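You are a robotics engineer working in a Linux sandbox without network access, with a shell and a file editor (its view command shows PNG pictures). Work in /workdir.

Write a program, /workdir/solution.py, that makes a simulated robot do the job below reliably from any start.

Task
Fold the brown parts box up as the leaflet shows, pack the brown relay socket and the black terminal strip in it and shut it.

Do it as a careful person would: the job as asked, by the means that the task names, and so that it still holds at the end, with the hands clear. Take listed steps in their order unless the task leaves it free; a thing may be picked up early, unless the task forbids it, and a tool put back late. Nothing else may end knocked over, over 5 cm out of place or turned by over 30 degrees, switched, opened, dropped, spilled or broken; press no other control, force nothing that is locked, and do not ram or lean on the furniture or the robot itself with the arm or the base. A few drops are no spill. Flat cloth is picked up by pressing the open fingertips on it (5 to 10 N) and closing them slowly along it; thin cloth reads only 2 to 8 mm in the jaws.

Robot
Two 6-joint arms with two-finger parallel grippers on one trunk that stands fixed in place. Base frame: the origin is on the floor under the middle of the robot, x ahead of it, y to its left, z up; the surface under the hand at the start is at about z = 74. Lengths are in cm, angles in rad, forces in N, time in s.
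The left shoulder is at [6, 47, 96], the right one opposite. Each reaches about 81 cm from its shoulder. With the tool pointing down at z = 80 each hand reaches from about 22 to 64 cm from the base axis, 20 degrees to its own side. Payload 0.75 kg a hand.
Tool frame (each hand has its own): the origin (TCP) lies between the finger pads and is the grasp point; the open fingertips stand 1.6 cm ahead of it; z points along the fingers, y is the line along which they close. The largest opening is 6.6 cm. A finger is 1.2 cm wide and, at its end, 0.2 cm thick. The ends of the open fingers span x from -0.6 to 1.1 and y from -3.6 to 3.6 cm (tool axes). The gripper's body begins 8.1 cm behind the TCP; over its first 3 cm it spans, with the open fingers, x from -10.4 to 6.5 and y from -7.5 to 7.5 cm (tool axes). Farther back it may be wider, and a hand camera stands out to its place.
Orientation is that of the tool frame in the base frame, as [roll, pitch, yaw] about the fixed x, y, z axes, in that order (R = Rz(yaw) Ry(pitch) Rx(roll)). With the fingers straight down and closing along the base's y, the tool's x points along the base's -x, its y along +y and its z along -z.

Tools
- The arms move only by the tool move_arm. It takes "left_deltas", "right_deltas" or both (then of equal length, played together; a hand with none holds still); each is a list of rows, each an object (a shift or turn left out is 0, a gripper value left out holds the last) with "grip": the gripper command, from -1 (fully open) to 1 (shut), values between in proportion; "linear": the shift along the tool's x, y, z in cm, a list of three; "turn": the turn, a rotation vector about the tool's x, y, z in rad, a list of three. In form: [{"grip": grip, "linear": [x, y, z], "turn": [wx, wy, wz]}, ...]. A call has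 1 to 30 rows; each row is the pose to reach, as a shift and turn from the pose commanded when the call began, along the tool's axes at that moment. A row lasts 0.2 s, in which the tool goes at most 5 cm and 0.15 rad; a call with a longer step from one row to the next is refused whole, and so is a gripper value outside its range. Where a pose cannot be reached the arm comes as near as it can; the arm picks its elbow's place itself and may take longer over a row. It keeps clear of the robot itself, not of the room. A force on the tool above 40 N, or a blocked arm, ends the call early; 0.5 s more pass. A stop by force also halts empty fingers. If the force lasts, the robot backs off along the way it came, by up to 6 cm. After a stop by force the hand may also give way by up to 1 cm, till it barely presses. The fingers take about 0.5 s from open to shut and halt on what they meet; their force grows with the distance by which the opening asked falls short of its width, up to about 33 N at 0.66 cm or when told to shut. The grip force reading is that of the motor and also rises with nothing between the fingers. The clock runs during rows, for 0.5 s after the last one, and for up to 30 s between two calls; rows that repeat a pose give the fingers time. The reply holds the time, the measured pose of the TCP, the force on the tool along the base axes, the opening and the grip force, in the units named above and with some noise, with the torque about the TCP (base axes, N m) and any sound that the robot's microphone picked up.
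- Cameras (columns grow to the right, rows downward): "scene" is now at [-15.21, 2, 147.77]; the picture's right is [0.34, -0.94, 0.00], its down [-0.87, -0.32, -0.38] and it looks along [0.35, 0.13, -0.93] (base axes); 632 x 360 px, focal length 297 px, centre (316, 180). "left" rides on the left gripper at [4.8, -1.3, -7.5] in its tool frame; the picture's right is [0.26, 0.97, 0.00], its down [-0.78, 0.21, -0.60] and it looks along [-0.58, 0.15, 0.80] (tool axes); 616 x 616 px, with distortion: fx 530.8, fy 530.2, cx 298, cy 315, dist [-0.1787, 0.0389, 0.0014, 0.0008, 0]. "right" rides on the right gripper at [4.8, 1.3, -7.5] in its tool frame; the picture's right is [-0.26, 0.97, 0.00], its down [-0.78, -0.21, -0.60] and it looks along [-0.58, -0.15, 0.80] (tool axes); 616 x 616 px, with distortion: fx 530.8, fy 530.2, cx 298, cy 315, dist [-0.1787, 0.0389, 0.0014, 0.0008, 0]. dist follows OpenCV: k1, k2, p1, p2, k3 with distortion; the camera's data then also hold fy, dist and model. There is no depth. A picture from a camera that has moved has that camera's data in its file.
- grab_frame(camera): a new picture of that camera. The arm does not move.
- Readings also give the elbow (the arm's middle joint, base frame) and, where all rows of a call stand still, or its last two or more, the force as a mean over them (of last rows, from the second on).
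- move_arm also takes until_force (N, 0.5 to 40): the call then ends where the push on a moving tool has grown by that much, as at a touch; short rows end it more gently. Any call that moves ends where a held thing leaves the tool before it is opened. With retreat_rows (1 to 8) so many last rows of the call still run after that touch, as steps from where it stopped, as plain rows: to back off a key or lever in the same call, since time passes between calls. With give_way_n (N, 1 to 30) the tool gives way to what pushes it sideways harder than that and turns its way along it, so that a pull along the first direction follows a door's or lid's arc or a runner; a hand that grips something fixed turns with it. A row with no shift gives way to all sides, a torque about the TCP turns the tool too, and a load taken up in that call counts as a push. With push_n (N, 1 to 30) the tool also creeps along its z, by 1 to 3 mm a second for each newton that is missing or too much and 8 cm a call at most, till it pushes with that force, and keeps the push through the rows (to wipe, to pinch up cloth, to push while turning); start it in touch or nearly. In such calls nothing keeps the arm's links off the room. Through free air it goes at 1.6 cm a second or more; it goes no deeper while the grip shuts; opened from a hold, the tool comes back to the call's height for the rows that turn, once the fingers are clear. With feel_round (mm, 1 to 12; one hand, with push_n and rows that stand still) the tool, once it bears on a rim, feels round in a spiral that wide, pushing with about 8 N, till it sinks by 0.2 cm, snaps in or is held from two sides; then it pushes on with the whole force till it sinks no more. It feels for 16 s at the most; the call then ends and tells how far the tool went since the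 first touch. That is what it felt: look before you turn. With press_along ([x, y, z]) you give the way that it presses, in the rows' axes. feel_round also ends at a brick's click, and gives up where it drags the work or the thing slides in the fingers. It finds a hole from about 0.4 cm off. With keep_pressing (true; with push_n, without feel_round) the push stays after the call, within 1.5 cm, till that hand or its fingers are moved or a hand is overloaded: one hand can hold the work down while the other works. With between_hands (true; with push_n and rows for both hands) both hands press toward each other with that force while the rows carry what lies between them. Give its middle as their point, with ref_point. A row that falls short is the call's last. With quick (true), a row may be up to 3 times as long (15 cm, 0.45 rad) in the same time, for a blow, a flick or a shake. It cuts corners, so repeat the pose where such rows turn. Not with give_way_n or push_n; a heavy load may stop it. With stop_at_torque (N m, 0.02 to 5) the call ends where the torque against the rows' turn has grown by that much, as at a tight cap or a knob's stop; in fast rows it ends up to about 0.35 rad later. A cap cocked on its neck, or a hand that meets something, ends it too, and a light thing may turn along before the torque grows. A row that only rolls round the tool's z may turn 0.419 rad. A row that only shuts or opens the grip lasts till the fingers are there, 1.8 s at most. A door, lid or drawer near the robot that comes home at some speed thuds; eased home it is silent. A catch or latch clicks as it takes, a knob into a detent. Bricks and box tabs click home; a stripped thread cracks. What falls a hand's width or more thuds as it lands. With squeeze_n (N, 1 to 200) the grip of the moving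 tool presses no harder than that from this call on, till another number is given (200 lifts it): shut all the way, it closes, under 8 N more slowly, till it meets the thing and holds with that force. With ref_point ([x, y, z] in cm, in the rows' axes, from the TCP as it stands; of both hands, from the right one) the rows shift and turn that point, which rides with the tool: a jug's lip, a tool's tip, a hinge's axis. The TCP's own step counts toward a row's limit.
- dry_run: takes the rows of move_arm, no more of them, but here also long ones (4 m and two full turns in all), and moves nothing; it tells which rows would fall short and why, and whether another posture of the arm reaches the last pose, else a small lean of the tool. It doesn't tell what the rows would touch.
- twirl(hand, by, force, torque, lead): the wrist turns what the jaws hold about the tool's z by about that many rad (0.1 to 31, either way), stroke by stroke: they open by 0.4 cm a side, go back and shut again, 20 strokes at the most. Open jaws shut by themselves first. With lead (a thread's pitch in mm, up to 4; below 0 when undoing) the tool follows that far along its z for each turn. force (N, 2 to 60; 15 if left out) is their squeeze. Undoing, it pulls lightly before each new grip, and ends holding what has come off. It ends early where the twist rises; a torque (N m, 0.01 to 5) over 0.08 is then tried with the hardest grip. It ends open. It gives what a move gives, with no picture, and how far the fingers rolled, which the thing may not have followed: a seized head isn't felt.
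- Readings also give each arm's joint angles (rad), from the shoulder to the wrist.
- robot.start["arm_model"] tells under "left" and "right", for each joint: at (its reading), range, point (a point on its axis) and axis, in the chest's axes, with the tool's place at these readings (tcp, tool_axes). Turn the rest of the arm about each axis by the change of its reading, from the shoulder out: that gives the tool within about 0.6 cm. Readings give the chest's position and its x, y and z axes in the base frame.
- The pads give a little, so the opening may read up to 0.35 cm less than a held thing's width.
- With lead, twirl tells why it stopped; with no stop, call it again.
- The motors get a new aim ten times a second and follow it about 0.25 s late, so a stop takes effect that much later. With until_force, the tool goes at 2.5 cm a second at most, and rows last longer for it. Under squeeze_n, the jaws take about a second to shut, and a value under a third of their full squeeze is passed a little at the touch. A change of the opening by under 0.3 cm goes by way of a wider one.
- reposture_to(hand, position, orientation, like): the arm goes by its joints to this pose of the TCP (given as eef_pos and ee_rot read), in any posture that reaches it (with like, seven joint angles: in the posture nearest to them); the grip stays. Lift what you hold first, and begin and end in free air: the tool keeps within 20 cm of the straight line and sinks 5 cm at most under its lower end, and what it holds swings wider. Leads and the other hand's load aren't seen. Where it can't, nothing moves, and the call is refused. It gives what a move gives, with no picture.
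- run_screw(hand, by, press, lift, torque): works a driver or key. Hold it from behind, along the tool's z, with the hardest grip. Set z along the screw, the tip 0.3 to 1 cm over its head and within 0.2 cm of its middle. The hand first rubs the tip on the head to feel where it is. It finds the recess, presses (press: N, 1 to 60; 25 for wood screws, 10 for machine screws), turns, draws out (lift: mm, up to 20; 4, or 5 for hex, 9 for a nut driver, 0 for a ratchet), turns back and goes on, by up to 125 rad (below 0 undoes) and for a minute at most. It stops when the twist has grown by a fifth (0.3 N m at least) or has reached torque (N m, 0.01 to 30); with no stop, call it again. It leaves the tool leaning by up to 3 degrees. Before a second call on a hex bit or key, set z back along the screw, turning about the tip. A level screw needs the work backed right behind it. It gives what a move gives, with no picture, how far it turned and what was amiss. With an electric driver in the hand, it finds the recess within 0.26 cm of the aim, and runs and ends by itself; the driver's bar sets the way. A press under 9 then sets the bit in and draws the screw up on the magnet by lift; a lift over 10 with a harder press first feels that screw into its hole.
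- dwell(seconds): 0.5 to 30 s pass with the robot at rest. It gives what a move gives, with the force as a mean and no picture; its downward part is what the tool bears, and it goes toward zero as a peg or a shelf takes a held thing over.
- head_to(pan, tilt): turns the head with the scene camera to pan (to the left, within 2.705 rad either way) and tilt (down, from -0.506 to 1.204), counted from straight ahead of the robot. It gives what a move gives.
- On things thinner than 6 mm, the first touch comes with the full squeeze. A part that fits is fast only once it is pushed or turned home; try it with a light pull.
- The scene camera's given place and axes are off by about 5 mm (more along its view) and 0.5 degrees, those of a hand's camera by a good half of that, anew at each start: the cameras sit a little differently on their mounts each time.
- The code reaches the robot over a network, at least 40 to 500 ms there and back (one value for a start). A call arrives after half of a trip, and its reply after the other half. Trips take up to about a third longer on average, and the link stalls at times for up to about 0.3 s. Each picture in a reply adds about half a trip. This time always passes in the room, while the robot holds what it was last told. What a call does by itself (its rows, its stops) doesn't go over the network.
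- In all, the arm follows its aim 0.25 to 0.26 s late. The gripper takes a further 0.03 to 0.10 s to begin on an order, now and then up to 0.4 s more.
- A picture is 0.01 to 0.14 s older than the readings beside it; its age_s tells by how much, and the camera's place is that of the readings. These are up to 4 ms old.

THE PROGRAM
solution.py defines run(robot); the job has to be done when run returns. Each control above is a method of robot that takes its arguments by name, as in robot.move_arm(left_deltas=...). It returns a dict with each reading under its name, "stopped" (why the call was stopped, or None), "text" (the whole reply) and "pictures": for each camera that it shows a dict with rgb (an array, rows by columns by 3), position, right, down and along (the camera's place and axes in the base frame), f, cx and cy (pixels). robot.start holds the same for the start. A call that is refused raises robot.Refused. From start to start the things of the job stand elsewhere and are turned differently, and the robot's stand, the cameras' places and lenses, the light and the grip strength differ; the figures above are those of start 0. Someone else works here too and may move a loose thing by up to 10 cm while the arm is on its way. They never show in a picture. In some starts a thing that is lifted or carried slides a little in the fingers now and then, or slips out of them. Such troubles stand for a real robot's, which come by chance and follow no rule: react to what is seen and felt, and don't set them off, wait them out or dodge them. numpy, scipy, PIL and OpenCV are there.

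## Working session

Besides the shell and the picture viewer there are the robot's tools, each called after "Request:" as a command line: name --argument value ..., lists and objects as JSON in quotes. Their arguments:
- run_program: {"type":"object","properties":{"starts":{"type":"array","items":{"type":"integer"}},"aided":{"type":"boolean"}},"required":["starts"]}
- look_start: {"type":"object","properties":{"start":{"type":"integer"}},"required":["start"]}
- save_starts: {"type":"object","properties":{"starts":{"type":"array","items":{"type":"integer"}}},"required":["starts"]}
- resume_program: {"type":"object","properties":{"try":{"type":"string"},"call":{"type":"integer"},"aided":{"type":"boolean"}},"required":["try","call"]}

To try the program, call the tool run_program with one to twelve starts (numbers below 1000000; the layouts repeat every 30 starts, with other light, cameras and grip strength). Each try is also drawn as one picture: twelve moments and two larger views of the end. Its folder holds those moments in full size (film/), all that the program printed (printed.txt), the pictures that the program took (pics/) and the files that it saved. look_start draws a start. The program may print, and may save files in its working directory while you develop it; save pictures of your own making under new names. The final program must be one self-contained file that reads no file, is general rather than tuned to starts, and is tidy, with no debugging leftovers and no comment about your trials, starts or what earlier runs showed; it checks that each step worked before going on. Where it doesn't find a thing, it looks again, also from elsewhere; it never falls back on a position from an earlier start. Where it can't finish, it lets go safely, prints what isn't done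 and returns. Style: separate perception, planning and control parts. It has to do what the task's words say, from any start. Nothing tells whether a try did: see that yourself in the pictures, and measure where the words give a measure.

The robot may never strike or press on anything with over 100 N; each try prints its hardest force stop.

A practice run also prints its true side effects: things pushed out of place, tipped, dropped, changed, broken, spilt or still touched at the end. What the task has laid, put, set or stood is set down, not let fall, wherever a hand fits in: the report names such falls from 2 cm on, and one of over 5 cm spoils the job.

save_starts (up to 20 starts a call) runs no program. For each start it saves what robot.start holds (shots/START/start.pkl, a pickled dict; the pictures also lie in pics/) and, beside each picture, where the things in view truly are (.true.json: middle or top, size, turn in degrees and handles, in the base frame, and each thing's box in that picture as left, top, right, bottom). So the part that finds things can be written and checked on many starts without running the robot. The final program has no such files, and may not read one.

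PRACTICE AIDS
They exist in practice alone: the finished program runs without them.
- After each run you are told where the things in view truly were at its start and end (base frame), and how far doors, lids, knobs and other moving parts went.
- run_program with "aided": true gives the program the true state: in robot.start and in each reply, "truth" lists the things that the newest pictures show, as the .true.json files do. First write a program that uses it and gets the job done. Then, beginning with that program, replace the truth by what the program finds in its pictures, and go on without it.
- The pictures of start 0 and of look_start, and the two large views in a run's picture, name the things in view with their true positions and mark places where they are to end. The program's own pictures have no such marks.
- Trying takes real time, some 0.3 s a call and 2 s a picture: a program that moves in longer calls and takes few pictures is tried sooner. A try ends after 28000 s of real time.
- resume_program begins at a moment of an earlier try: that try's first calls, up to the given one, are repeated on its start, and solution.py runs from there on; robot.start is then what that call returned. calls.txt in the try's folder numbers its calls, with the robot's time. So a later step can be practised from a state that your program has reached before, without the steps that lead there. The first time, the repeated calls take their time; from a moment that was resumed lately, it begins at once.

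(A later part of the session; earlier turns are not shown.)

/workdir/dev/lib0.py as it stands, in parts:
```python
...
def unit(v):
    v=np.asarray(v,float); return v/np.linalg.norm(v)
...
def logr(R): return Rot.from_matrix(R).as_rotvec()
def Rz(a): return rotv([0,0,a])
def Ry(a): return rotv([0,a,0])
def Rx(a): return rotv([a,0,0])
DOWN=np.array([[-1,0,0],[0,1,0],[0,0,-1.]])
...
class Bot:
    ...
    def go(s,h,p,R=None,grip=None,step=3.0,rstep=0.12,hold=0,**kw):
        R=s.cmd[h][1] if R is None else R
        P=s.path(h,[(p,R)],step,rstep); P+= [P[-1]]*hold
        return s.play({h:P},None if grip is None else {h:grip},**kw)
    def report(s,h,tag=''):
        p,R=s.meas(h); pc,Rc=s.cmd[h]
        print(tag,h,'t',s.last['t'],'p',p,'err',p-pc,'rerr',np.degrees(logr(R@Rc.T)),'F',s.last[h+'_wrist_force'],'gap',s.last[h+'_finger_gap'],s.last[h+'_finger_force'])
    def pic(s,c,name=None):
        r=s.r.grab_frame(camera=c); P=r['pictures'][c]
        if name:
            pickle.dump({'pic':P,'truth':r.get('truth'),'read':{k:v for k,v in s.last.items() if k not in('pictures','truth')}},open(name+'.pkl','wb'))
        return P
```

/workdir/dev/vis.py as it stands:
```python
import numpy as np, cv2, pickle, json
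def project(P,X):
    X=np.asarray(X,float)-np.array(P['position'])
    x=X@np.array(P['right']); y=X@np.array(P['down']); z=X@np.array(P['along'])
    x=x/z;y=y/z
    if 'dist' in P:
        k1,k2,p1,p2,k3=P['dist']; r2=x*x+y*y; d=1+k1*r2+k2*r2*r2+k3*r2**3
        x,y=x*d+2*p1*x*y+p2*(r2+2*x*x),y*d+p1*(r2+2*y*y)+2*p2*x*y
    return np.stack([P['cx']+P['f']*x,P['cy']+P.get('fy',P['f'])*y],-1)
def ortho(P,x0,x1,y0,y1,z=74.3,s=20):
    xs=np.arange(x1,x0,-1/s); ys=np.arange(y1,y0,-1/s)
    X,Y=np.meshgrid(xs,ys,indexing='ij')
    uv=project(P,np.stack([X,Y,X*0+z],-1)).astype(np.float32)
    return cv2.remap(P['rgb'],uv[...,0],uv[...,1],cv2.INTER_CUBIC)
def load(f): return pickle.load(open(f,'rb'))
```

View /workdir/tmp/m0.png

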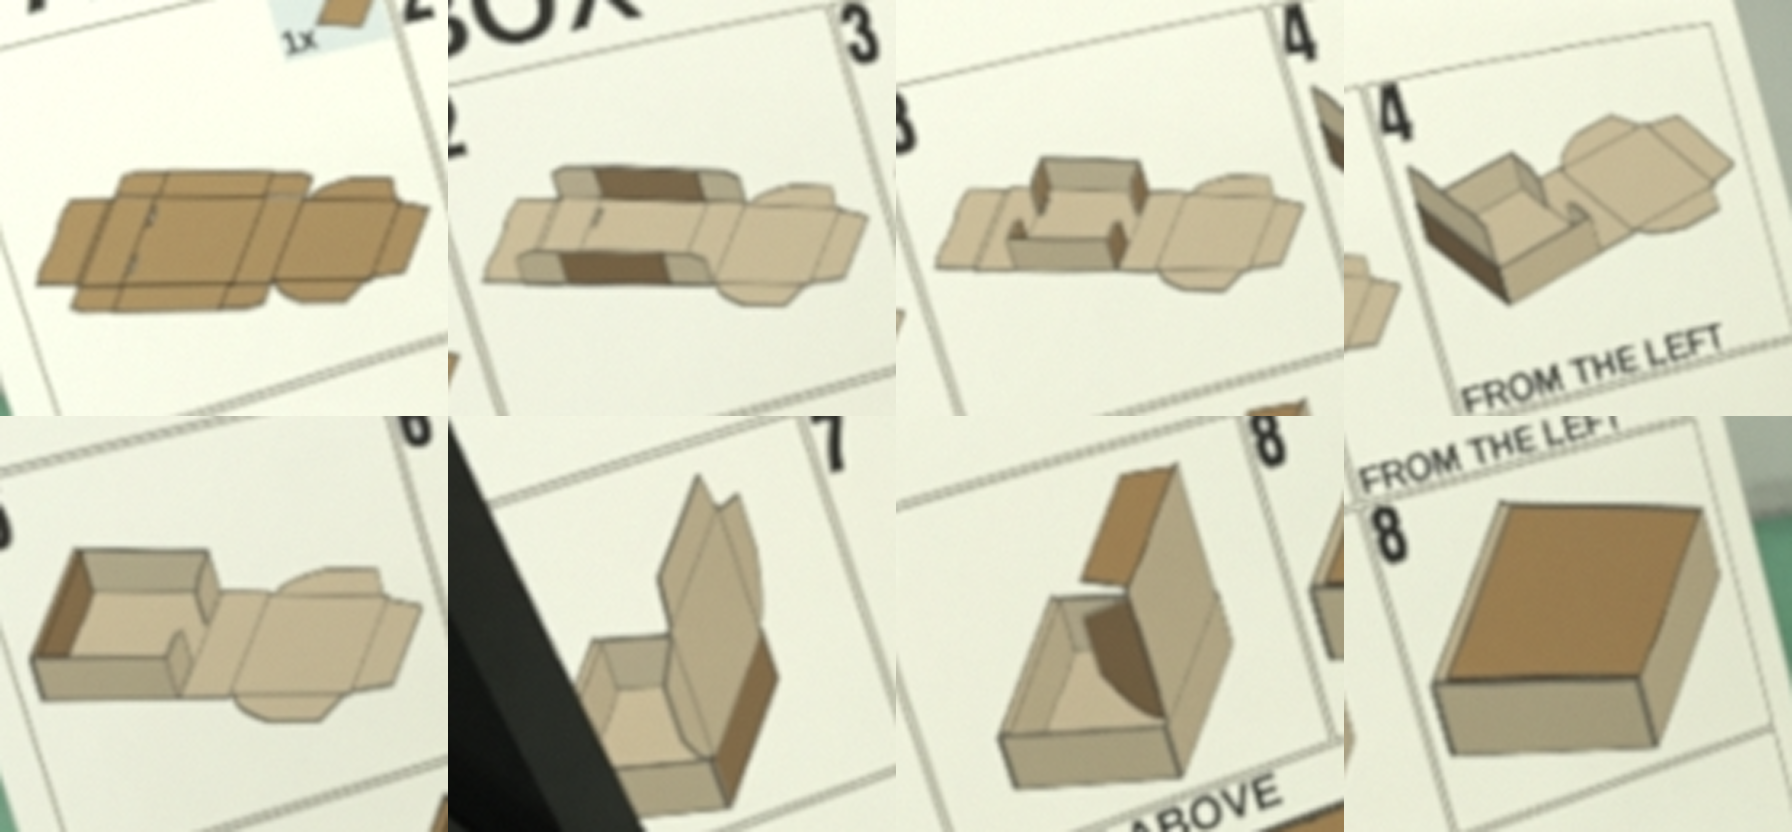

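View /workdir/tmp/m1.png

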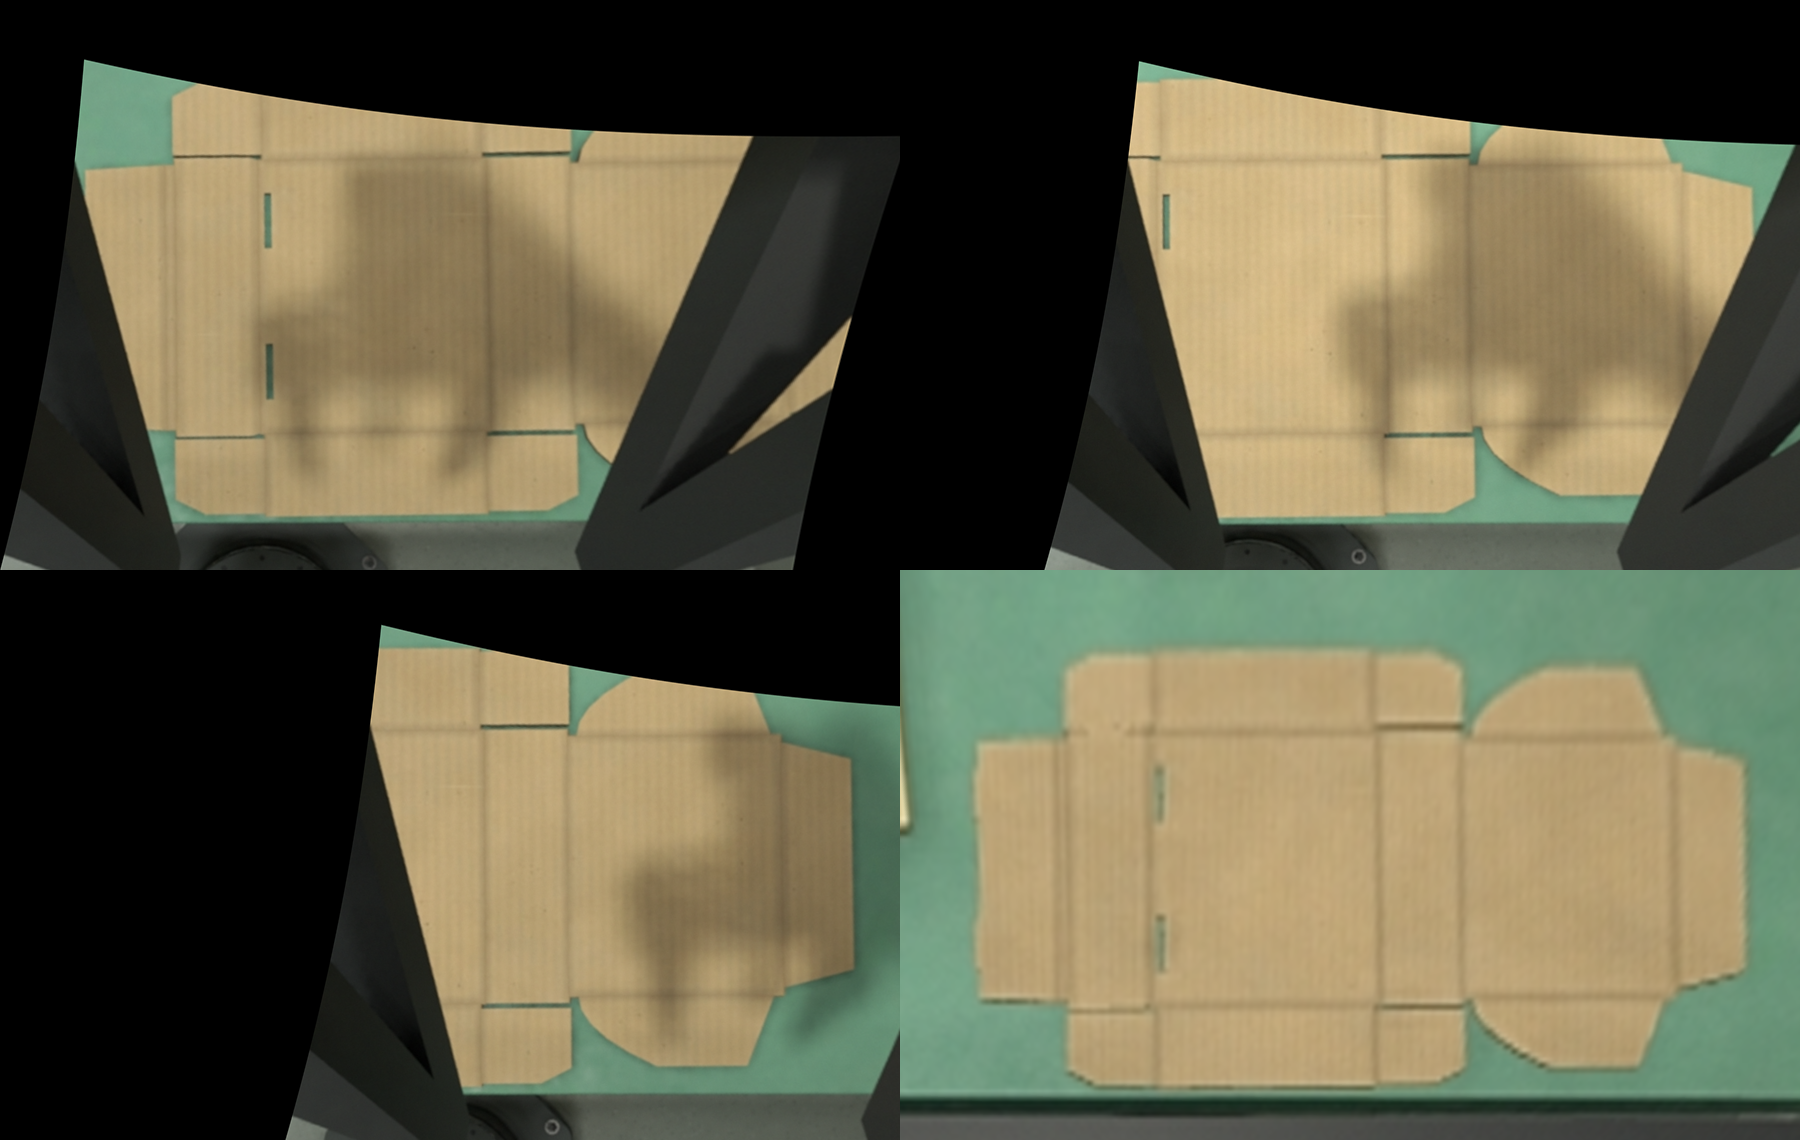

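```bash
cd /workdir; cat > dev/kin.py <<'E'
def rodr(a,t):
    x,y,z=a; c=math.cos(t); s=math.sin(t); C=1-c
    return np.array([[c+x*x*C,x*y*C-z*s,x*z*C+y*s],[y*x*C+z*s,c+y*y*C,y*z*C-x*s],[z*x*C-y*s,z*y*C+x*s,c+z*z*C]])
class Kin:
    def __init__(s,m,chest):
        J=[0,1,3,4,5,6]
        s.q0=np.array(m['at'])[J]; s.lim=np.array(m['range'])[J]
        s.pt=np.array(m['point'])[J]+chest; s.ax=np.array([unit(m['axis'][j]) for j in J])
        s.p0=np.array(m['tcp'])+chest; u,_,v=np.linalg.svd(np.array(m['tool_axes']).T); s.R0=u@v
    def fk(s,q):
        R=np.eye(3); t=np.zeros(3); A=[];P=[]
        for i in range(6):
            A.append(R@s.ax[i]); P.append(R@s.pt[i]+t)
            r=rodr(s.ax[i],q[i]-s.q0[i]); t=t+R@(s.pt[i]-r@s.pt[i]); R=R@r
        p=R@s.p0+t; A=np.array(A); P=np.array(P)
        return p,R@s.R0,np.vstack([np.cross(A,p-P).T,A.T])
    def ik(s,p,R,q):
        q=np.array(q,float); W=np.array([1,1,1,20,20,20.])
        for i in range(60):
            a,B,J=s.fk(q); e=np.r_[p-a,logr(R@B.T)]*W
            if np.linalg.norm(e)<1e-3: break
            J=J*W[:,None]; d=np.linalg.solve(J.T@J+0.3*np.eye(6),J.T@e)
            q=np.clip(q+d*min(1,0.4/np.abs(d).max()),s.lim[:,0],s.lim[:,1])
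        return q,np.linalg.norm(e)
E
cat > dev/e2.py <<'E'
def run(robot):
    b=Bot(robot); log=[]
    K={h:Kin(robot.start['arm_model'][h],np.array(robot.start['chest position'])) for h in('left','right')}
    def rec(h,tag,pic=False):
        b.report(h,tag)
        log.append(dict(h=h,tag=tag,cmd=b.cmd[h],read={k:v for k,v in b.last.items() if k not in('pictures','truth')},pic=b.pic(h) if pic else None))
    r=robot.dry_run(right_deltas=[dict(linear=[-60,0,0])]); print(r['text'],r.keys())
    b.go('left',[35,25,103],DOWN); b.go('right',[32,-25,103],DOWN)
    # look at the right gripper with the left camera
    Rl=Rz(-1.57)@Ry(-0.9)@DOWN
    b.go('left',[32,8,100],Rl); rec('left','look')
    for a in (0,0.8,1.57):
        b.go('right',[32,-15,92],Rz(a)@DOWN); rec('right','model'); rec('left','look',True)
    b.go('right',[32,-15,92],DOWN,grip=1,hold=4); rec('right','model',True); rec('left','look',True)
    b.go('left',[35,30,103],DOWN)
    for p,R in [([33,-8,90],DOWN),([33,-8,80],DOWN),([30,-12,80],Rz(1.57)@DOWN),([42,-12,80],Rz(-1.57)@DOWN),([38,-2,80],Rx(0.6)@DOWN),([38,-2,80],Rx(0.6)@Rz(1.57)@DOWN),([38,-20,80],Rx(-0.5)@Rz(1.57)@DOWN),([42,-8,80],Ry(-0.6)@DOWN)]:
        b.go('right',p,R,grip=-1); rec('right','cal',True)
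    b.go('right',[38,-8,80],DOWN,grip=1)
    for z in [77,76.5,76,75.5,75,74.5,74,73.5,74,74.5,75,75.5,76,76.5,77]:
        b.go('right',[38,-8,z],step=0.5); rec('right','press%.1f'%z,z in(77,75.5,73.5))
    for dx in [0.1,0.2,0.3,0.4,0.6,0.8,1.0,1.5,1.2,1.0,0.8,0.6,0.4,0.2,0]:
        b.go('right',[38+dx,-8,79],step=0.5); rec('right','hyst%.1f'%dx)
    b.last=robot.dwell(seconds=3); rec('right','dwell')
    b.go('right',[38,-8,73],step=0.3,until_force=5); rec('right','until'); print(b.last['text'][:400])
    b.go('right',[38,-8,80]); rec('right','up')
    b.last=robot.reposture_to(hand='right',position=[38,-8,82],orientation=[math.pi,0,math.pi]); b.cmd['right']=(np.array([38,-8,82.]),DOWN); rec('right','repost')
    b.go('right',[38,-8,80]); rec('right','up')
    pickle.dump(dict(log=log,model=robot.start['arm_model']),open('log.pkl','wb'))
E
cat dev/lib0.py dev/kin.py dev/e2.py > solution.py
```

```text
(no output)
```

Request:
run_program --starts '[24]' --aided true

```text
start 24: the program ran to its end; ended at 86 s after 71 calls; force stops 0; side effects: none; picture: runs/004_start24/film.png
truly, at the start (base frame, cm): brown parts box middle [39.2, -4.7, 74.1], turned -178.0 degrees; brown relay socket middle [46.5, 21.1, 75.9], turned 173.0 degrees; brown parts box inside top [39.2, -4.9, 74.3], turned -178.0 degrees; black terminal strip middle [49.0, 31.2, 75.9], turned -112.0 degrees; brown parts box inner wall middle [38.6, 11.8, 74.1], turned to -0.0 degrees (shut 90.0, open 0.0); brown parts box wall top middle [38.7, 8.8, 74.1], turned to -0.0 degrees (shut 90.0, open 0.0); order board middle [47.7, 26.5, 74.5], turned 168.0 degrees; brown parts box front wall middle [38.9, 5.7, 74.1], turned to -0.0 degrees (shut 90.0, open 0.0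); brown parts box right side middle [27.3, -5.1, 74.1], turned to -0.0 degrees (shut 90.0, open 0.0); brown parts box back wall middle [39.6, -15.1, 74.1], turned to -0.0 degrees (shut 90.0, open 0.0); brown parts box right front ear middle [27.0, 5.1, 74.1], turned to -0.0 degrees (shut 90.0, open 0.0); brown parts box right back ear middle [27.7, -15.4, 74.1], turned to 0.0 degrees (shut 90.0, open 0.0); brown parts box left front ear middle [50.8, 6.0, 74.1], turned to -0.0 degrees (shut 90.0, open 0.0); brown parts box left side middle [51.2, -4.3, 74.1], turned to -0.0 degrees (shut 90.0, open 0.0); brown parts box left back ear middle [51.5, -14.5, 74.1], turned to 0.0 degrees (shut 90.0, open 0.0); brown parts box lid middle [40.0, -25.0, 74.1], turned to 0.0 degrees (shut 90.0, open 0.0)
truly, at the end (base frame, cm): brown parts box middle [39.3, -4.6, 74.1], turned -178.0 degrees; brown relay socket middle [46.5, 21.1, 75.9], turned 173.0 degrees; brown parts box inside top [39.3, -4.8, 74.3], turned -178.0 degrees; black terminal strip middle [49.0, 31.2, 75.9], turned -112.0 degrees; brown parts box back wall middle [39.7, -15.0, 74.1], turned to -0.0 degrees (shut 90.0, open 0.0); brown parts box right side middle [27.4, -5.1, 74.2], turned to 0.1 degrees (shut 90.0, open 0.0); brown parts box right back ear middle [27.8, -15.3, 74.2], turned to 0.1 degrees (shut 90.0, open 0.0); brown parts box front wall middle [38.9, 5.8, 74.2], turned to 0.2 degrees (shut 90.0, open 0.0); brown parts box left side middle [51.2, -4.1, 74.2], turned to 0.1 degrees (shut 90.0, open 0.0); brown parts box left back ear middle [51.6, -14.4, 74.2], turned to 0.1 degrees (shut 90.0, open 0.0); brown parts box right front ear middle [27.0, 5.2, 74.2], turned to 0.0 degrees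 (shut 90.0, open 0.0); brown parts box wall top middle [38.7, 8.9, 74.2], turned to -0.0 degrees (shut 90.0, open 0.0); brown parts box lid middle [40.1, -24.9, 74.1], turned to 0.0 degrees (shut 90.0, open 0.0); brown parts box left front ear middle [50.7, 6.1, 74.2], turned to -0.0 degrees (shut 90.0, open 0.0); brown parts box right lid wing middle [29.3, -25.7, 74.2], turned to 0.0 degrees (shut 90.0, open 0.0); brown parts box inner wall middle [38.6, 11.9, 74.2], turned to -0.0 degrees (shut 90.0, open 0.0)
truly, parts that move: brown parts box inner wall turns from 90 (shut) to 0 (open) degrees: -0 at the start, -0 to -0 on the way, -0 at the end; brown parts box wall top turns from 90 (shut) to 0 (open) degrees: -0 at the start, -0 to -0 on the way, -0 at the end; brown parts box front wall turns from 90 (shut) to 0 (open) degrees: -0 at the start, -0 to 0.2 on the way, 0.2 at the end; brown parts box right side turns from 90 (shut) to 0 (open) degrees: -0 at the start, -0 to 0.1 on the way, 0.1 at the end; brown parts box back wall turns from 90 (shut) to 0 (open) degrees: -0 at the start, -0 to 0.1 on the way, -0 at the end; brown parts box right front ear turns from 90 (shut) to 0 (open) degrees: -0 at the start, -0 to -0 on the way, 0 at the end; brown parts box right back ear turns from 90 (shut) to 0 (open) degrees: 0 at the start, 0 to 0.1 on the way, 0.1 at the end; brown parts box left front ear turns from 90 (shut) to 0 (open) degrees: -0 at the start, -0 to -0 on the way, -0 at the end
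4 78.41] err [-0.54 -0.04 -0.59] rerr [-0.61  0.8  -0.03] F [-1.6, -1.1, -1.0] gap 0.01 26.0
hyst0.8 right t 68.8 p [38.41 -8.04 78.66] err [-0.39 -0.04 -0.34] rerr [-0.38  0.63 -0.09] F [-1.2, -2.7, -0.2] gap 0.01 26.0
hyst1.0 right t 69.6 p [38.69 -8.03 78.81] err [-0.31 -0.03 -0.19] rerr [-0.21  0.52 -0.09] F [-2.5, -2.3, -0.8] gap 0.01 25.6
hyst1.5 right t 70.4 p [39.27 -7.96 79.25] err [-0.23  0.04  0.25] rerr [ 0.21  0.17 -0.09] F [-4.1, -4.4, 0.7] gap 0.01 26.1
hyst1.2 right t 71.2 p [39.28 -7.96 79.25] err [0.08 0.04 0.25] rerr [ 0.21  0.17 -0.09] F [-1.3, -1.4, 1.2] gap 0.01 25.9
hyst1.0 right t 72.0 p [39.3  -7.93 79.25] err [0.3  0.07 0.25] rerr [ 0.32  0.11 -0.09] F [1.0, 0.1, -0.1] gap 0.01 25.7
hyst0.8 right t 72.8 p [39.22 -7.97 79.08] err [0.42 0.03 0.08] rerr [ 0.21  0.11 -0.09] F [2.7, 2.1, -0.3] gap 0.01 25.8
hyst0.6 right t 73.6 p [38.86 -8.07 78.81] err [ 0.26 -0.07 -0.19] rerr [ 0.03  0.29 -0.09] F [3.1, 3.5, -0.3] gap 0.01 25.6
hyst0.4 right t 74.4 p [38.44 -7.99 78.58] err [ 0.04  0.01 -0.42] rerr [-0.21  0.52 -0.03] F [3.7, 3.9, -1.1] gap 0.01 25.7
hyst0.2 right t 75.2 p [38.34 -8.11 78.45] err [ 0.14 -0.11 -0.55] rerr [-0.38  0.63 -0.03] F [4.6, 4.8, -2.2] gap 0.01 26.0
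hyst0.0 right t 76.0 p [37.98 -8.11 78.31] err [-0.02 -0.11 -0.69] rerr [-0.49  0.69 -0.03] F [5.1, 4.4, -2.5] gap 0.01 26.2
dwell right t 79.6 p [37.93 -8.11 78.35] err [-0.07 -0.11 -0.65] rerr [-0.38  0.69 -0.03] F [2.6, 3.0, -3.3] gap 0.01 26.0
STOP stopped in row 15 (right hand): the force on the tool changed by as much as was asked; the commanded pose now lies on the row's line, as far along as the tool got
until right t 83.2 p [38.26 -7.61 75.95] err [0. 0. 0.] rerr [0. 0. 0.] F [0.6, 0.3, 2.4] gap 0.01 25.4
t: 83.2
left_eef_pos: [34.97, 30.12, 102.91]
left_ee_rot: [-3.135, -0.002, 3.138]
left_wrist_force: [-0.1, 0.5, -0.3]
left_torque: [-0.05, -0.03, -0.03]
left_finger_gap: 6.6
left_finger_force: 0.1
left_joint angles: [0.524, -0.075, 0.0, 1.763, 0.007, 1.454, 0.518]
left_elbow: [9.28, 45.1, 126.64]
right_eef_pos: [38.26, -7.61, 75.95]
right_ee_rot: [3.127, 0.005, 3.141]
right_wrist_force: [0.6, 0.3,
up right t 84.2 p [37.88 -8.13 79.26] err [-0.12 -0.13 -0.74] rerr [-0.57  0.4   0.01] F [2.4, 3.1, -3.2] gap 0.01 26.5
repost right t 85.0 p [37.35 -8.87 79.81] err [-0.65 -0.87 -2.19] rerr [-2.33  2.    0.13] F [0.3, -0.4, -2.5] gap 0.01 25.7
up right t 85.8 p [37.78 -8.34 79.67] err [-0.22 -0.34 -0.33] rerr [-0.61  0.57  0.21] F [0.6, 0.7, 1.4] gap 0.01 25.2
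```

```bash
cd /workdir; cat runs/*start24/printed.txt | cut -c1-200 | grep -v -e '^left_' -e '^right_' -e '^chest' -e '^head'
```

```text
right hand would fall short: row 1 (row 1: the arm is stretched; short by 52.3 cm and 0.0 rad; no clear posture reaches the last pose from here) dict_keys(['stopped', 'text', 'right hand would fall sh
look left t 7.0 p [31.51  8.03 99.83] err [-0.49  0.03 -0.17] rerr [ 0.57  0.06 -0.11] F [-3.6, 2.3, 0.4] gap 6.6 0.0
model right t 8.6 p [ 31.74 -15.26  92.3 ] err [-0.26 -0.26  0.3 ] rerr [-0.09  0.17  0.21] F [-3.1, -4.0, -0.4] gap 6.59 0.1
look left t 8.6 p [31.59  7.94 99.88] err [-0.41 -0.06 -0.12] rerr [ 0.29  0.06 -0.11] F [-2.9, 1.4, -0.9] gap 6.6 0.0
model right t 10.7 p [ 31.86 -15.17  92.23] err [-0.14 -0.17  0.23] rerr [ 0.06  0.07 -0.65] F [-2.3, -2.9, 0.3] gap 6.59 0.0
look left t 10.7 p [31.63  7.93 99.92] err [-0.37 -0.07 -0.08] rerr [ 0.17  0.06 -0.16] F [-2.5, 1.7, 0.0] gap 6.6 0.1
model right t 12.9 p [ 31.94 -15.02  92.23] err [-0.06 -0.02  0.23] rerr [ 0.52 -0.09 -0.48] F [-2.4, -1.4, 0.2] gap 6.59 0.0
look left t 12.9 p [31.66  7.93 99.94] err [-0.34 -0.07 -0.06] rerr [ 0.17 -0.01 -0.13] F [-1.6, 1.6, 0.0] gap 6.6 0.1
model right t 17.2 p [ 31.98 -14.99  92.26] err [-0.02  0.01  0.26] rerr [ 0.49 -0.23  0.49] F [-1.5, -0.7, -0.1] gap 0.01 26.0
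look left t 17.2 p [31.72  7.91 99.99] err [-0.28 -0.09 -0.01] rerr [ 0.06  0.02 -0.18] F [-1.9, 1.4, 1.6] gap 6.6 0.1
cal right t 22.3 p [32.82 -8.14 90.3 ] err [-0.18 -0.14  0.3 ] rerr [ 0.09 -0.11  0.09] F [-2.6, -4.5, 0.0] gap 6.57 0.0
cal right t 23.9 p [33.17 -7.53 80.78] err [0.17 0.47 0.78] rerr [ 0.72 -0.51  0.21] F [0.9, 0.5, 1.8] gap 6.57 0.1
cal right t 27.5 p [ 30.25 -11.87  79.61] err [ 0.25  0.13 -0.39] rerr [-0.29  0.21 -0.42] F [3.1, 4.0, -2.2] gap 6.57 0.1
cal right t 33.6 p [ 41.68 -11.79  80.18] err [-0.32  0.21  0.18] rerr [0.11 0.21 0.77] F [-3.5, -3.6, 0.8] gap 6.57 0.0
cal right t 37.2 p [37.57 -1.94 80.17] err [-0.43  0.06  0.17] rerr [0.03 0.   0.32] F [-3.1, -3.1, 1.0] gap 6.57 0.1
cal right t 40.8 p [37.78 -2.01 80.19] err [-0.22 -0.01  0.19] rerr [-0.11  0.71 -0.04] F [-2.9, -1.8, 0.1] gap 6.57 0.0
cal right t 43.6 p [ 38.19 -20.06  80.35] err [ 0.19 -0.06  0.35] rerr [ 0.75  0.3  -0.18] F [-2.9, -3.9, 0.6] gap 6.57 0.1
cal right t 47.5 p [42.08 -8.16 80.26] err [ 0.08 -0.16  0.26] rerr [0.08 0.29 0.09] F [-2.5, -3.9, 1.8] gap 6.57 0.1
press77.0 right t 51.4 p [38.06 -7.73 77.58] err [0.06 0.27 0.58] rerr [ 0.49 -0.29 -0.02] F [-0.9, -1.5, 0.7] gap 0.01 26.1
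press76.5 right t 52.3 p [38.02 -7.75 77.1 ] err [0.02 0.25 0.6 ] rerr [ 0.38 -0.11  0.03] F [-1.2, -0.6, 1.9] gap 0.01 25.3
press76.0 right t 53.1 p [38.02 -7.75 76.61] err [0.02 0.25 0.61] rerr [ 0.32 -0.11  0.02] F [-2.0, -1.3, 1.7] gap 0.01 25.3
press75.5 right t 53.9 p [38.01 -7.76 76.04] err [0.01 0.24 0.54] rerr [ 0.32 -0.11  0.02] F [-1.2, -1.3, 1.8] gap 0.01 25.6
press75.0 right t 54.9 p [38.05 -7.71 75.95] err [0.05 0.29 0.95] rerr [ 0.38 -0.23  0.03] F [-2.9, -3.3, 9.2] gap 0.01 26.0
press74.5 right t 55.7 p [38.09 -7.66 75.95] err [0.09 0.34 1.45] rerr [ 0.61 -0.29 -0.03] F [-5.8, -6.4, 15.6] gap 0.01 26.1
press74.0 right t 56.5 p [38.24 -7.42 75.95] err [0.24 0.58 1.95] rerr [ 0.89 -0.52  0.04] F [-7.6, -8.4, 21.3] gap 0.01 25.8
press73.5 right t 57.2 p [38.35 -7.29 75.95] err [0.35 0.71 2.45] rerr [ 1.29 -0.8  -0.02] F [-8.1, -8.6, 24.3] gap 0.01 26.3
press74.0 right t 58.2 p [38.36 -7.28 75.95] err [0.36 0.72 1.95] rerr [ 1.29 -0.8  -0.14] F [-5.7, -6.6, 19.6] gap 0.01 25.9
press74.5 right t 59.0 p [38.36 -7.28 75.95] err [0.36 0.72 1.45] rerr [ 1.29 -0.8  -0.14] F [-2.6, -1.8, 12.7] gap 0.01 26.2
press75.0 right t 59.8 p [38.36 -7.29 75.95] err [0.36 0.71 0.95] rerr [ 1.29 -0.69 -0.08] F [0.2, 0.7, 6.9] gap 0.01 25.9
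press75.5 right t 60.6 p [38.22 -7.46 75.97] err [0.22 0.54 0.47] rerr [ 0.89 -0.4  -0.09] F [2.5, 2.1, 1.3] gap 0.01 25.8
press76.0 right t 61.5 p [38.14 -7.57 75.97] err [ 0.14  0.43 -0.03] rerr [ 0.61 -0.12 -0.09] F [3.8, 5.6, 1.1] gap 0.01 25.4
press76.5 right t 62.3 p [37.94 -7.84 75.95] err [-0.06  0.16 -0.55] rerr [-0.09  0.4  -0.09] F [4.5, 4.7, -1.8] gap 0.01 25.8
press77.0 right t 63.1 p [37.85 -7.97 76.24] err [-0.15  0.03 -0.76] rerr [-0.32  0.63 -0.09] F [3.6, 4.3, -3.2] gap 0.01 25.7
hyst0.1 right t 64.8 p [37.68 -8.16 77.99] err [-0.42 -0.16 -1.01] rerr [-0.78  1.03 -0.08] F [1.6, 1.2, -2.6] gap 0.01 25.3
hyst0.2 right t 65.7 p [37.64 -8.21 78.03] err [-0.56 -0.21 -0.97] rerr [-1.01  1.09 -0.08] F [-1.6, 0.1, -1.9] gap 0.01 25.6
hyst0.3 right t 66.5 p [37.83 -8.12 78.18] err [-0.47 -0.12 -0.82] rerr [-0.78  0.92  0.04] F [-0.7, -2.1, -2.1] gap 0.01 25.6
hyst0.4 right t 67.2 p [37.97 -8.02 78.35] err [-0.43 -0.02 -0.65] rerr [-0.61  0.8  -0.03] F [-1.5, -0.9, -1.4] gap 0.01 25.7
hyst0.6 right t 68.0 p [38.06 -8.04 78.41] err [-0.54 -0.04 -0.59] rerr [-0.61  0.8  -0.03] F [-1.6, -1.1, -1.0] gap 0.01 26.0
hyst0.8 right t 68.8 p [38.41 -8.04 78.66] err [-0.39 -0.04 -0.34] rerr [-0.38  0.63 -0.09] F [-1.2, -2.7, -0.2] gap 0.01 26.0
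hyst1.0 right t 69.6 p [38.69 -8.03 78.81] err [-0.31 -0.03 -0.19] rerr [-0.21  0.52 -0.09] F [-2.5, -2.3, -0.8] gap 0.01 25.6
hyst1.5 right t 70.4 p [39.27 -7.96 79.25] err [-0.23  0.04  0.25] rerr [ 0.21  0.17 -0.09] F [-4.1, -4.4, 0.7] gap 0.01 26.1
hyst1.2 right t 71.2 p [39.28 -7.96 79.25] err [0.08 0.04 0.25] rerr [ 0.21  0.17 -0.09] F [-1.3, -1.4, 1.2] gap 0.01 25.9
hyst1.0 right t 72.0 p [39.3  -7.93 79.25] err [0.3  0.07 0.25] rerr [ 0.32  0.11 -0.09] F [1.0, 0.1, -0.1] gap 0.01 25.7
hyst0.8 right t 72.8 p [39.22 -7.97 79.08] err [0.42 0.03 0.08] rerr [ 0.21  0.11 -0.09] F [2.7, 2.1, -0.3] gap 0.01 25.8
hyst0.6 right t 73.6 p [38.86 -8.07 78.81] err [ 0.26 -0.07 -0.19] rerr [ 0.03  0.29 -0.09] F [3.1, 3.5, -0.3] gap 0.01 25.6
hyst0.4 right t 74.4 p [38.44 -7.99 78.58] err [ 0.04  0.01 -0.42] rerr [-0.21  0.52 -0.03] F [3.7, 3.9, -1.1] gap 0.01 25.7
hyst0.2 right t 75.2 p [38.34 -8.11 78.45] err [ 0.14 -0.11 -0.55] rerr [-0.38  0.63 -0.03] F [4.6, 4.8, -2.2] gap 0.01 26.0
hyst0.0 right t 76.0 p [37.98 -8.11 78.31] err [-0.02 -0.11 -0.69] rerr [-0.49  0.69 -0.03] F [5.1, 4.4, -2.5] gap 0.01 26.2
dwell right t 79.6 p [37.93 -8.11 78.35] err [-0.07 -0.11 -0.65] rerr [-0.38  0.69 -0.03] F [2.6, 3.0, -3.3] gap 0.01 26.0
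STOP stopped in row 15 (right hand): the force on the tool changed by as much as was asked; the commanded pose now lies on the row's line, as far along as the tool got
until right t 83.2 p [38.26 -7.61 75.95] err [0. 0. 0.] rerr [0. 0. 0.] F [0.6, 0.3, 2.4] gap 0.01 25.4
t: 83.2
up right t 84.2 p [37.88 -8.13 79.26] err [-0.12 -0.13 -0.74] rerr [-0.57  0.4   0.01] F [2.4, 3.1, -3.2] gap 0.01 26.5
repost right t 85.0 p [37.35 -8.87 79.81] err [-0.65 -0.87 -2.19] rerr [-2.33  2.    0.13] F [0.3, -0.4, -2.5] gap 0.01 25.7
up right t 85.8 p [37.78 -8.34 79.67] err [-0.22 -0.34 -0.33] rerr [-0.61  0.57  0.21] F [0.6, 0.7, 1.4] gap 0.01 25.2
```

```bash
cd /workdir; cat > dev/a2.py <<'E'
exec(open('dev/lib0.py').read()); exec(open('dev/kin.py').read()); exec(open('dev/vis.py').read())
D=load('runs/004_start24/log.pkl'); L=D['log']
K={h:Kin(D['model'][h],np.array([0,0,96.])) for h in('left','right')}
ims=[np.rot90(l['pic']['rgb'],2) for l in L if l['pic'] and l['tag'] in('look','model')]
ims.append(np.rot90([l for l in L if l['tag']=='press75.5'][0]['pic']['rgb'],2))
g=lambda im:(255*(im/255.)**0.55).astype(np.uint8)
cv2.imwrite('tmp/m0.png',g(np.vstack([np.hstack(ims[:3]),np.hstack(ims[3:6])]))[...,::-1])
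E=[];T=[]
for l in L[:-4]:
    if l['h']!='right': continue
    r=l['read']; q=np.array(r['right_joint angles'])[[0,1,3,4,5,6]]
    p,R,J=K['right'].fk(q); qc,e=K['right'].ik(*l['cmd'],q)
    tau=J[:3].T@np.array(r['right_wrist_force'])/100+J[3:].T@np.array(r['right_torque'])
    E.append(qc-q);T.append(tau)
    if l['tag'] in('cal','press73.5','press77.0','hyst1.5','hyst0.0','dwell'): print(l['tag'],'fkerr',p-np.array(r['right_eef_pos']),'e',np.round((qc-q)*1000),'tau',tau)
E=np.array(E);T=np.array(T)
for j in range(6):
    c=np.polyfit(E[:,j],T[:,j],1); print(j,c,np.std(T[:,j]-np.polyval(c,E[:,j])))
E
python3 dev/a2.py
```

```text
cal fkerr [-0.01 -0.   -0.06] e [ -2.  11. -11.   1.   1.   1.] tau [-0.12  0.27  1.52 -0.08  1.01 -0.08]
cal fkerr [-0.04  0.02  0.03] e [-4. 11. 11.  1. -5.  1.] tau [-0.23 -0.97 -0.76 -0.04 -0.15  0.01]
cal fkerr [-0.01  0.    0.01] e [  3. -17.  15.  -1.  -4.  -3.] tau [-0.17  0.13 -1.48 -0.04 -0.99  0.05]
cal fkerr [0.04 0.03 0.01] e [-6.  4.  0. -4. -5. 10.] tau [-0.    0.34  1.48 -0.06  0.95 -0.05]
cal fkerr [-0.04  0.07  0.02] e [ -8.   9. -10.  -4.   1.   2.] tau [ 0.38  0.13  1.24 -0.14  0.64  0.02]
cal fkerr [0.06 0.01 0.  ] e [ -0.   4.  -0.   1. -10. -11.] tau [ 0.67  0.5   1.18 -0.01  0.64  0.09]
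cal fkerr [-0.06  0.03 -0.01] e [  7.   9.   1. -10.  -2.  13.] tau [-0.43  0.46  1.53  0.11  0.87 -0.05]
cal fkerr [0.03 0.03 0.1 ] e [  6.  10.  -3. -13.   2.  18.] tau [-0.39 -0.22  1.12  0.14  0.73 -0.03]
press77.0 fkerr [ 0.02  0.   -0.01] e [-1. 10.  3. -2. -2. -1.] tau [-0.18 -0.06  0.42 -0.01  0.32  0.05]
press73.5 fkerr [ 0.04 -0.01  0.03] e [ -1.  44.  11.  -4. -28.   1.] tau [ 0.47 -9.74 -1.54  0.25  2.57 -0.03]
press77.0 fkerr [-0.    0.01  0.02] e [ -1. -18.   7.  -4.   1.   1.] tau [-0.04  0.49 -1.26  0.02 -1.14 -0.  ]
hyst1.5 fkerr [-0.04 -0.   -0.05] e [-3.  8. -7. -4. -1. -2.] tau [0.08 0.61 1.85 0.08 1.16 0.06]
hyst0.0 fkerr [0.02 0.03 0.  ] e [  3. -19.  10.  -4.  -4.   4.] tau [-0.56  0.14 -1.66 -0.22 -1.27 -0.02]
dwell fkerr [ 0.04 -0.01 -0.04] e [  3. -18.   8.  -4.  -4.   4.] tau [-0.03  1.   -0.53  0.   -0.76 -0.02]
0 [-34.77   0.01] 0.28527472986609576
1 [-133.83   -0.63] 1.7051406340180602
2 [-147.52    0.43] 0.571767453754265
3 [-9.38 -0.01] 0.11222714732767189
4 [-83.84  -0.19] 0.7793448939481231
5 [-6.21  0.01] 0.030948450811441257
```

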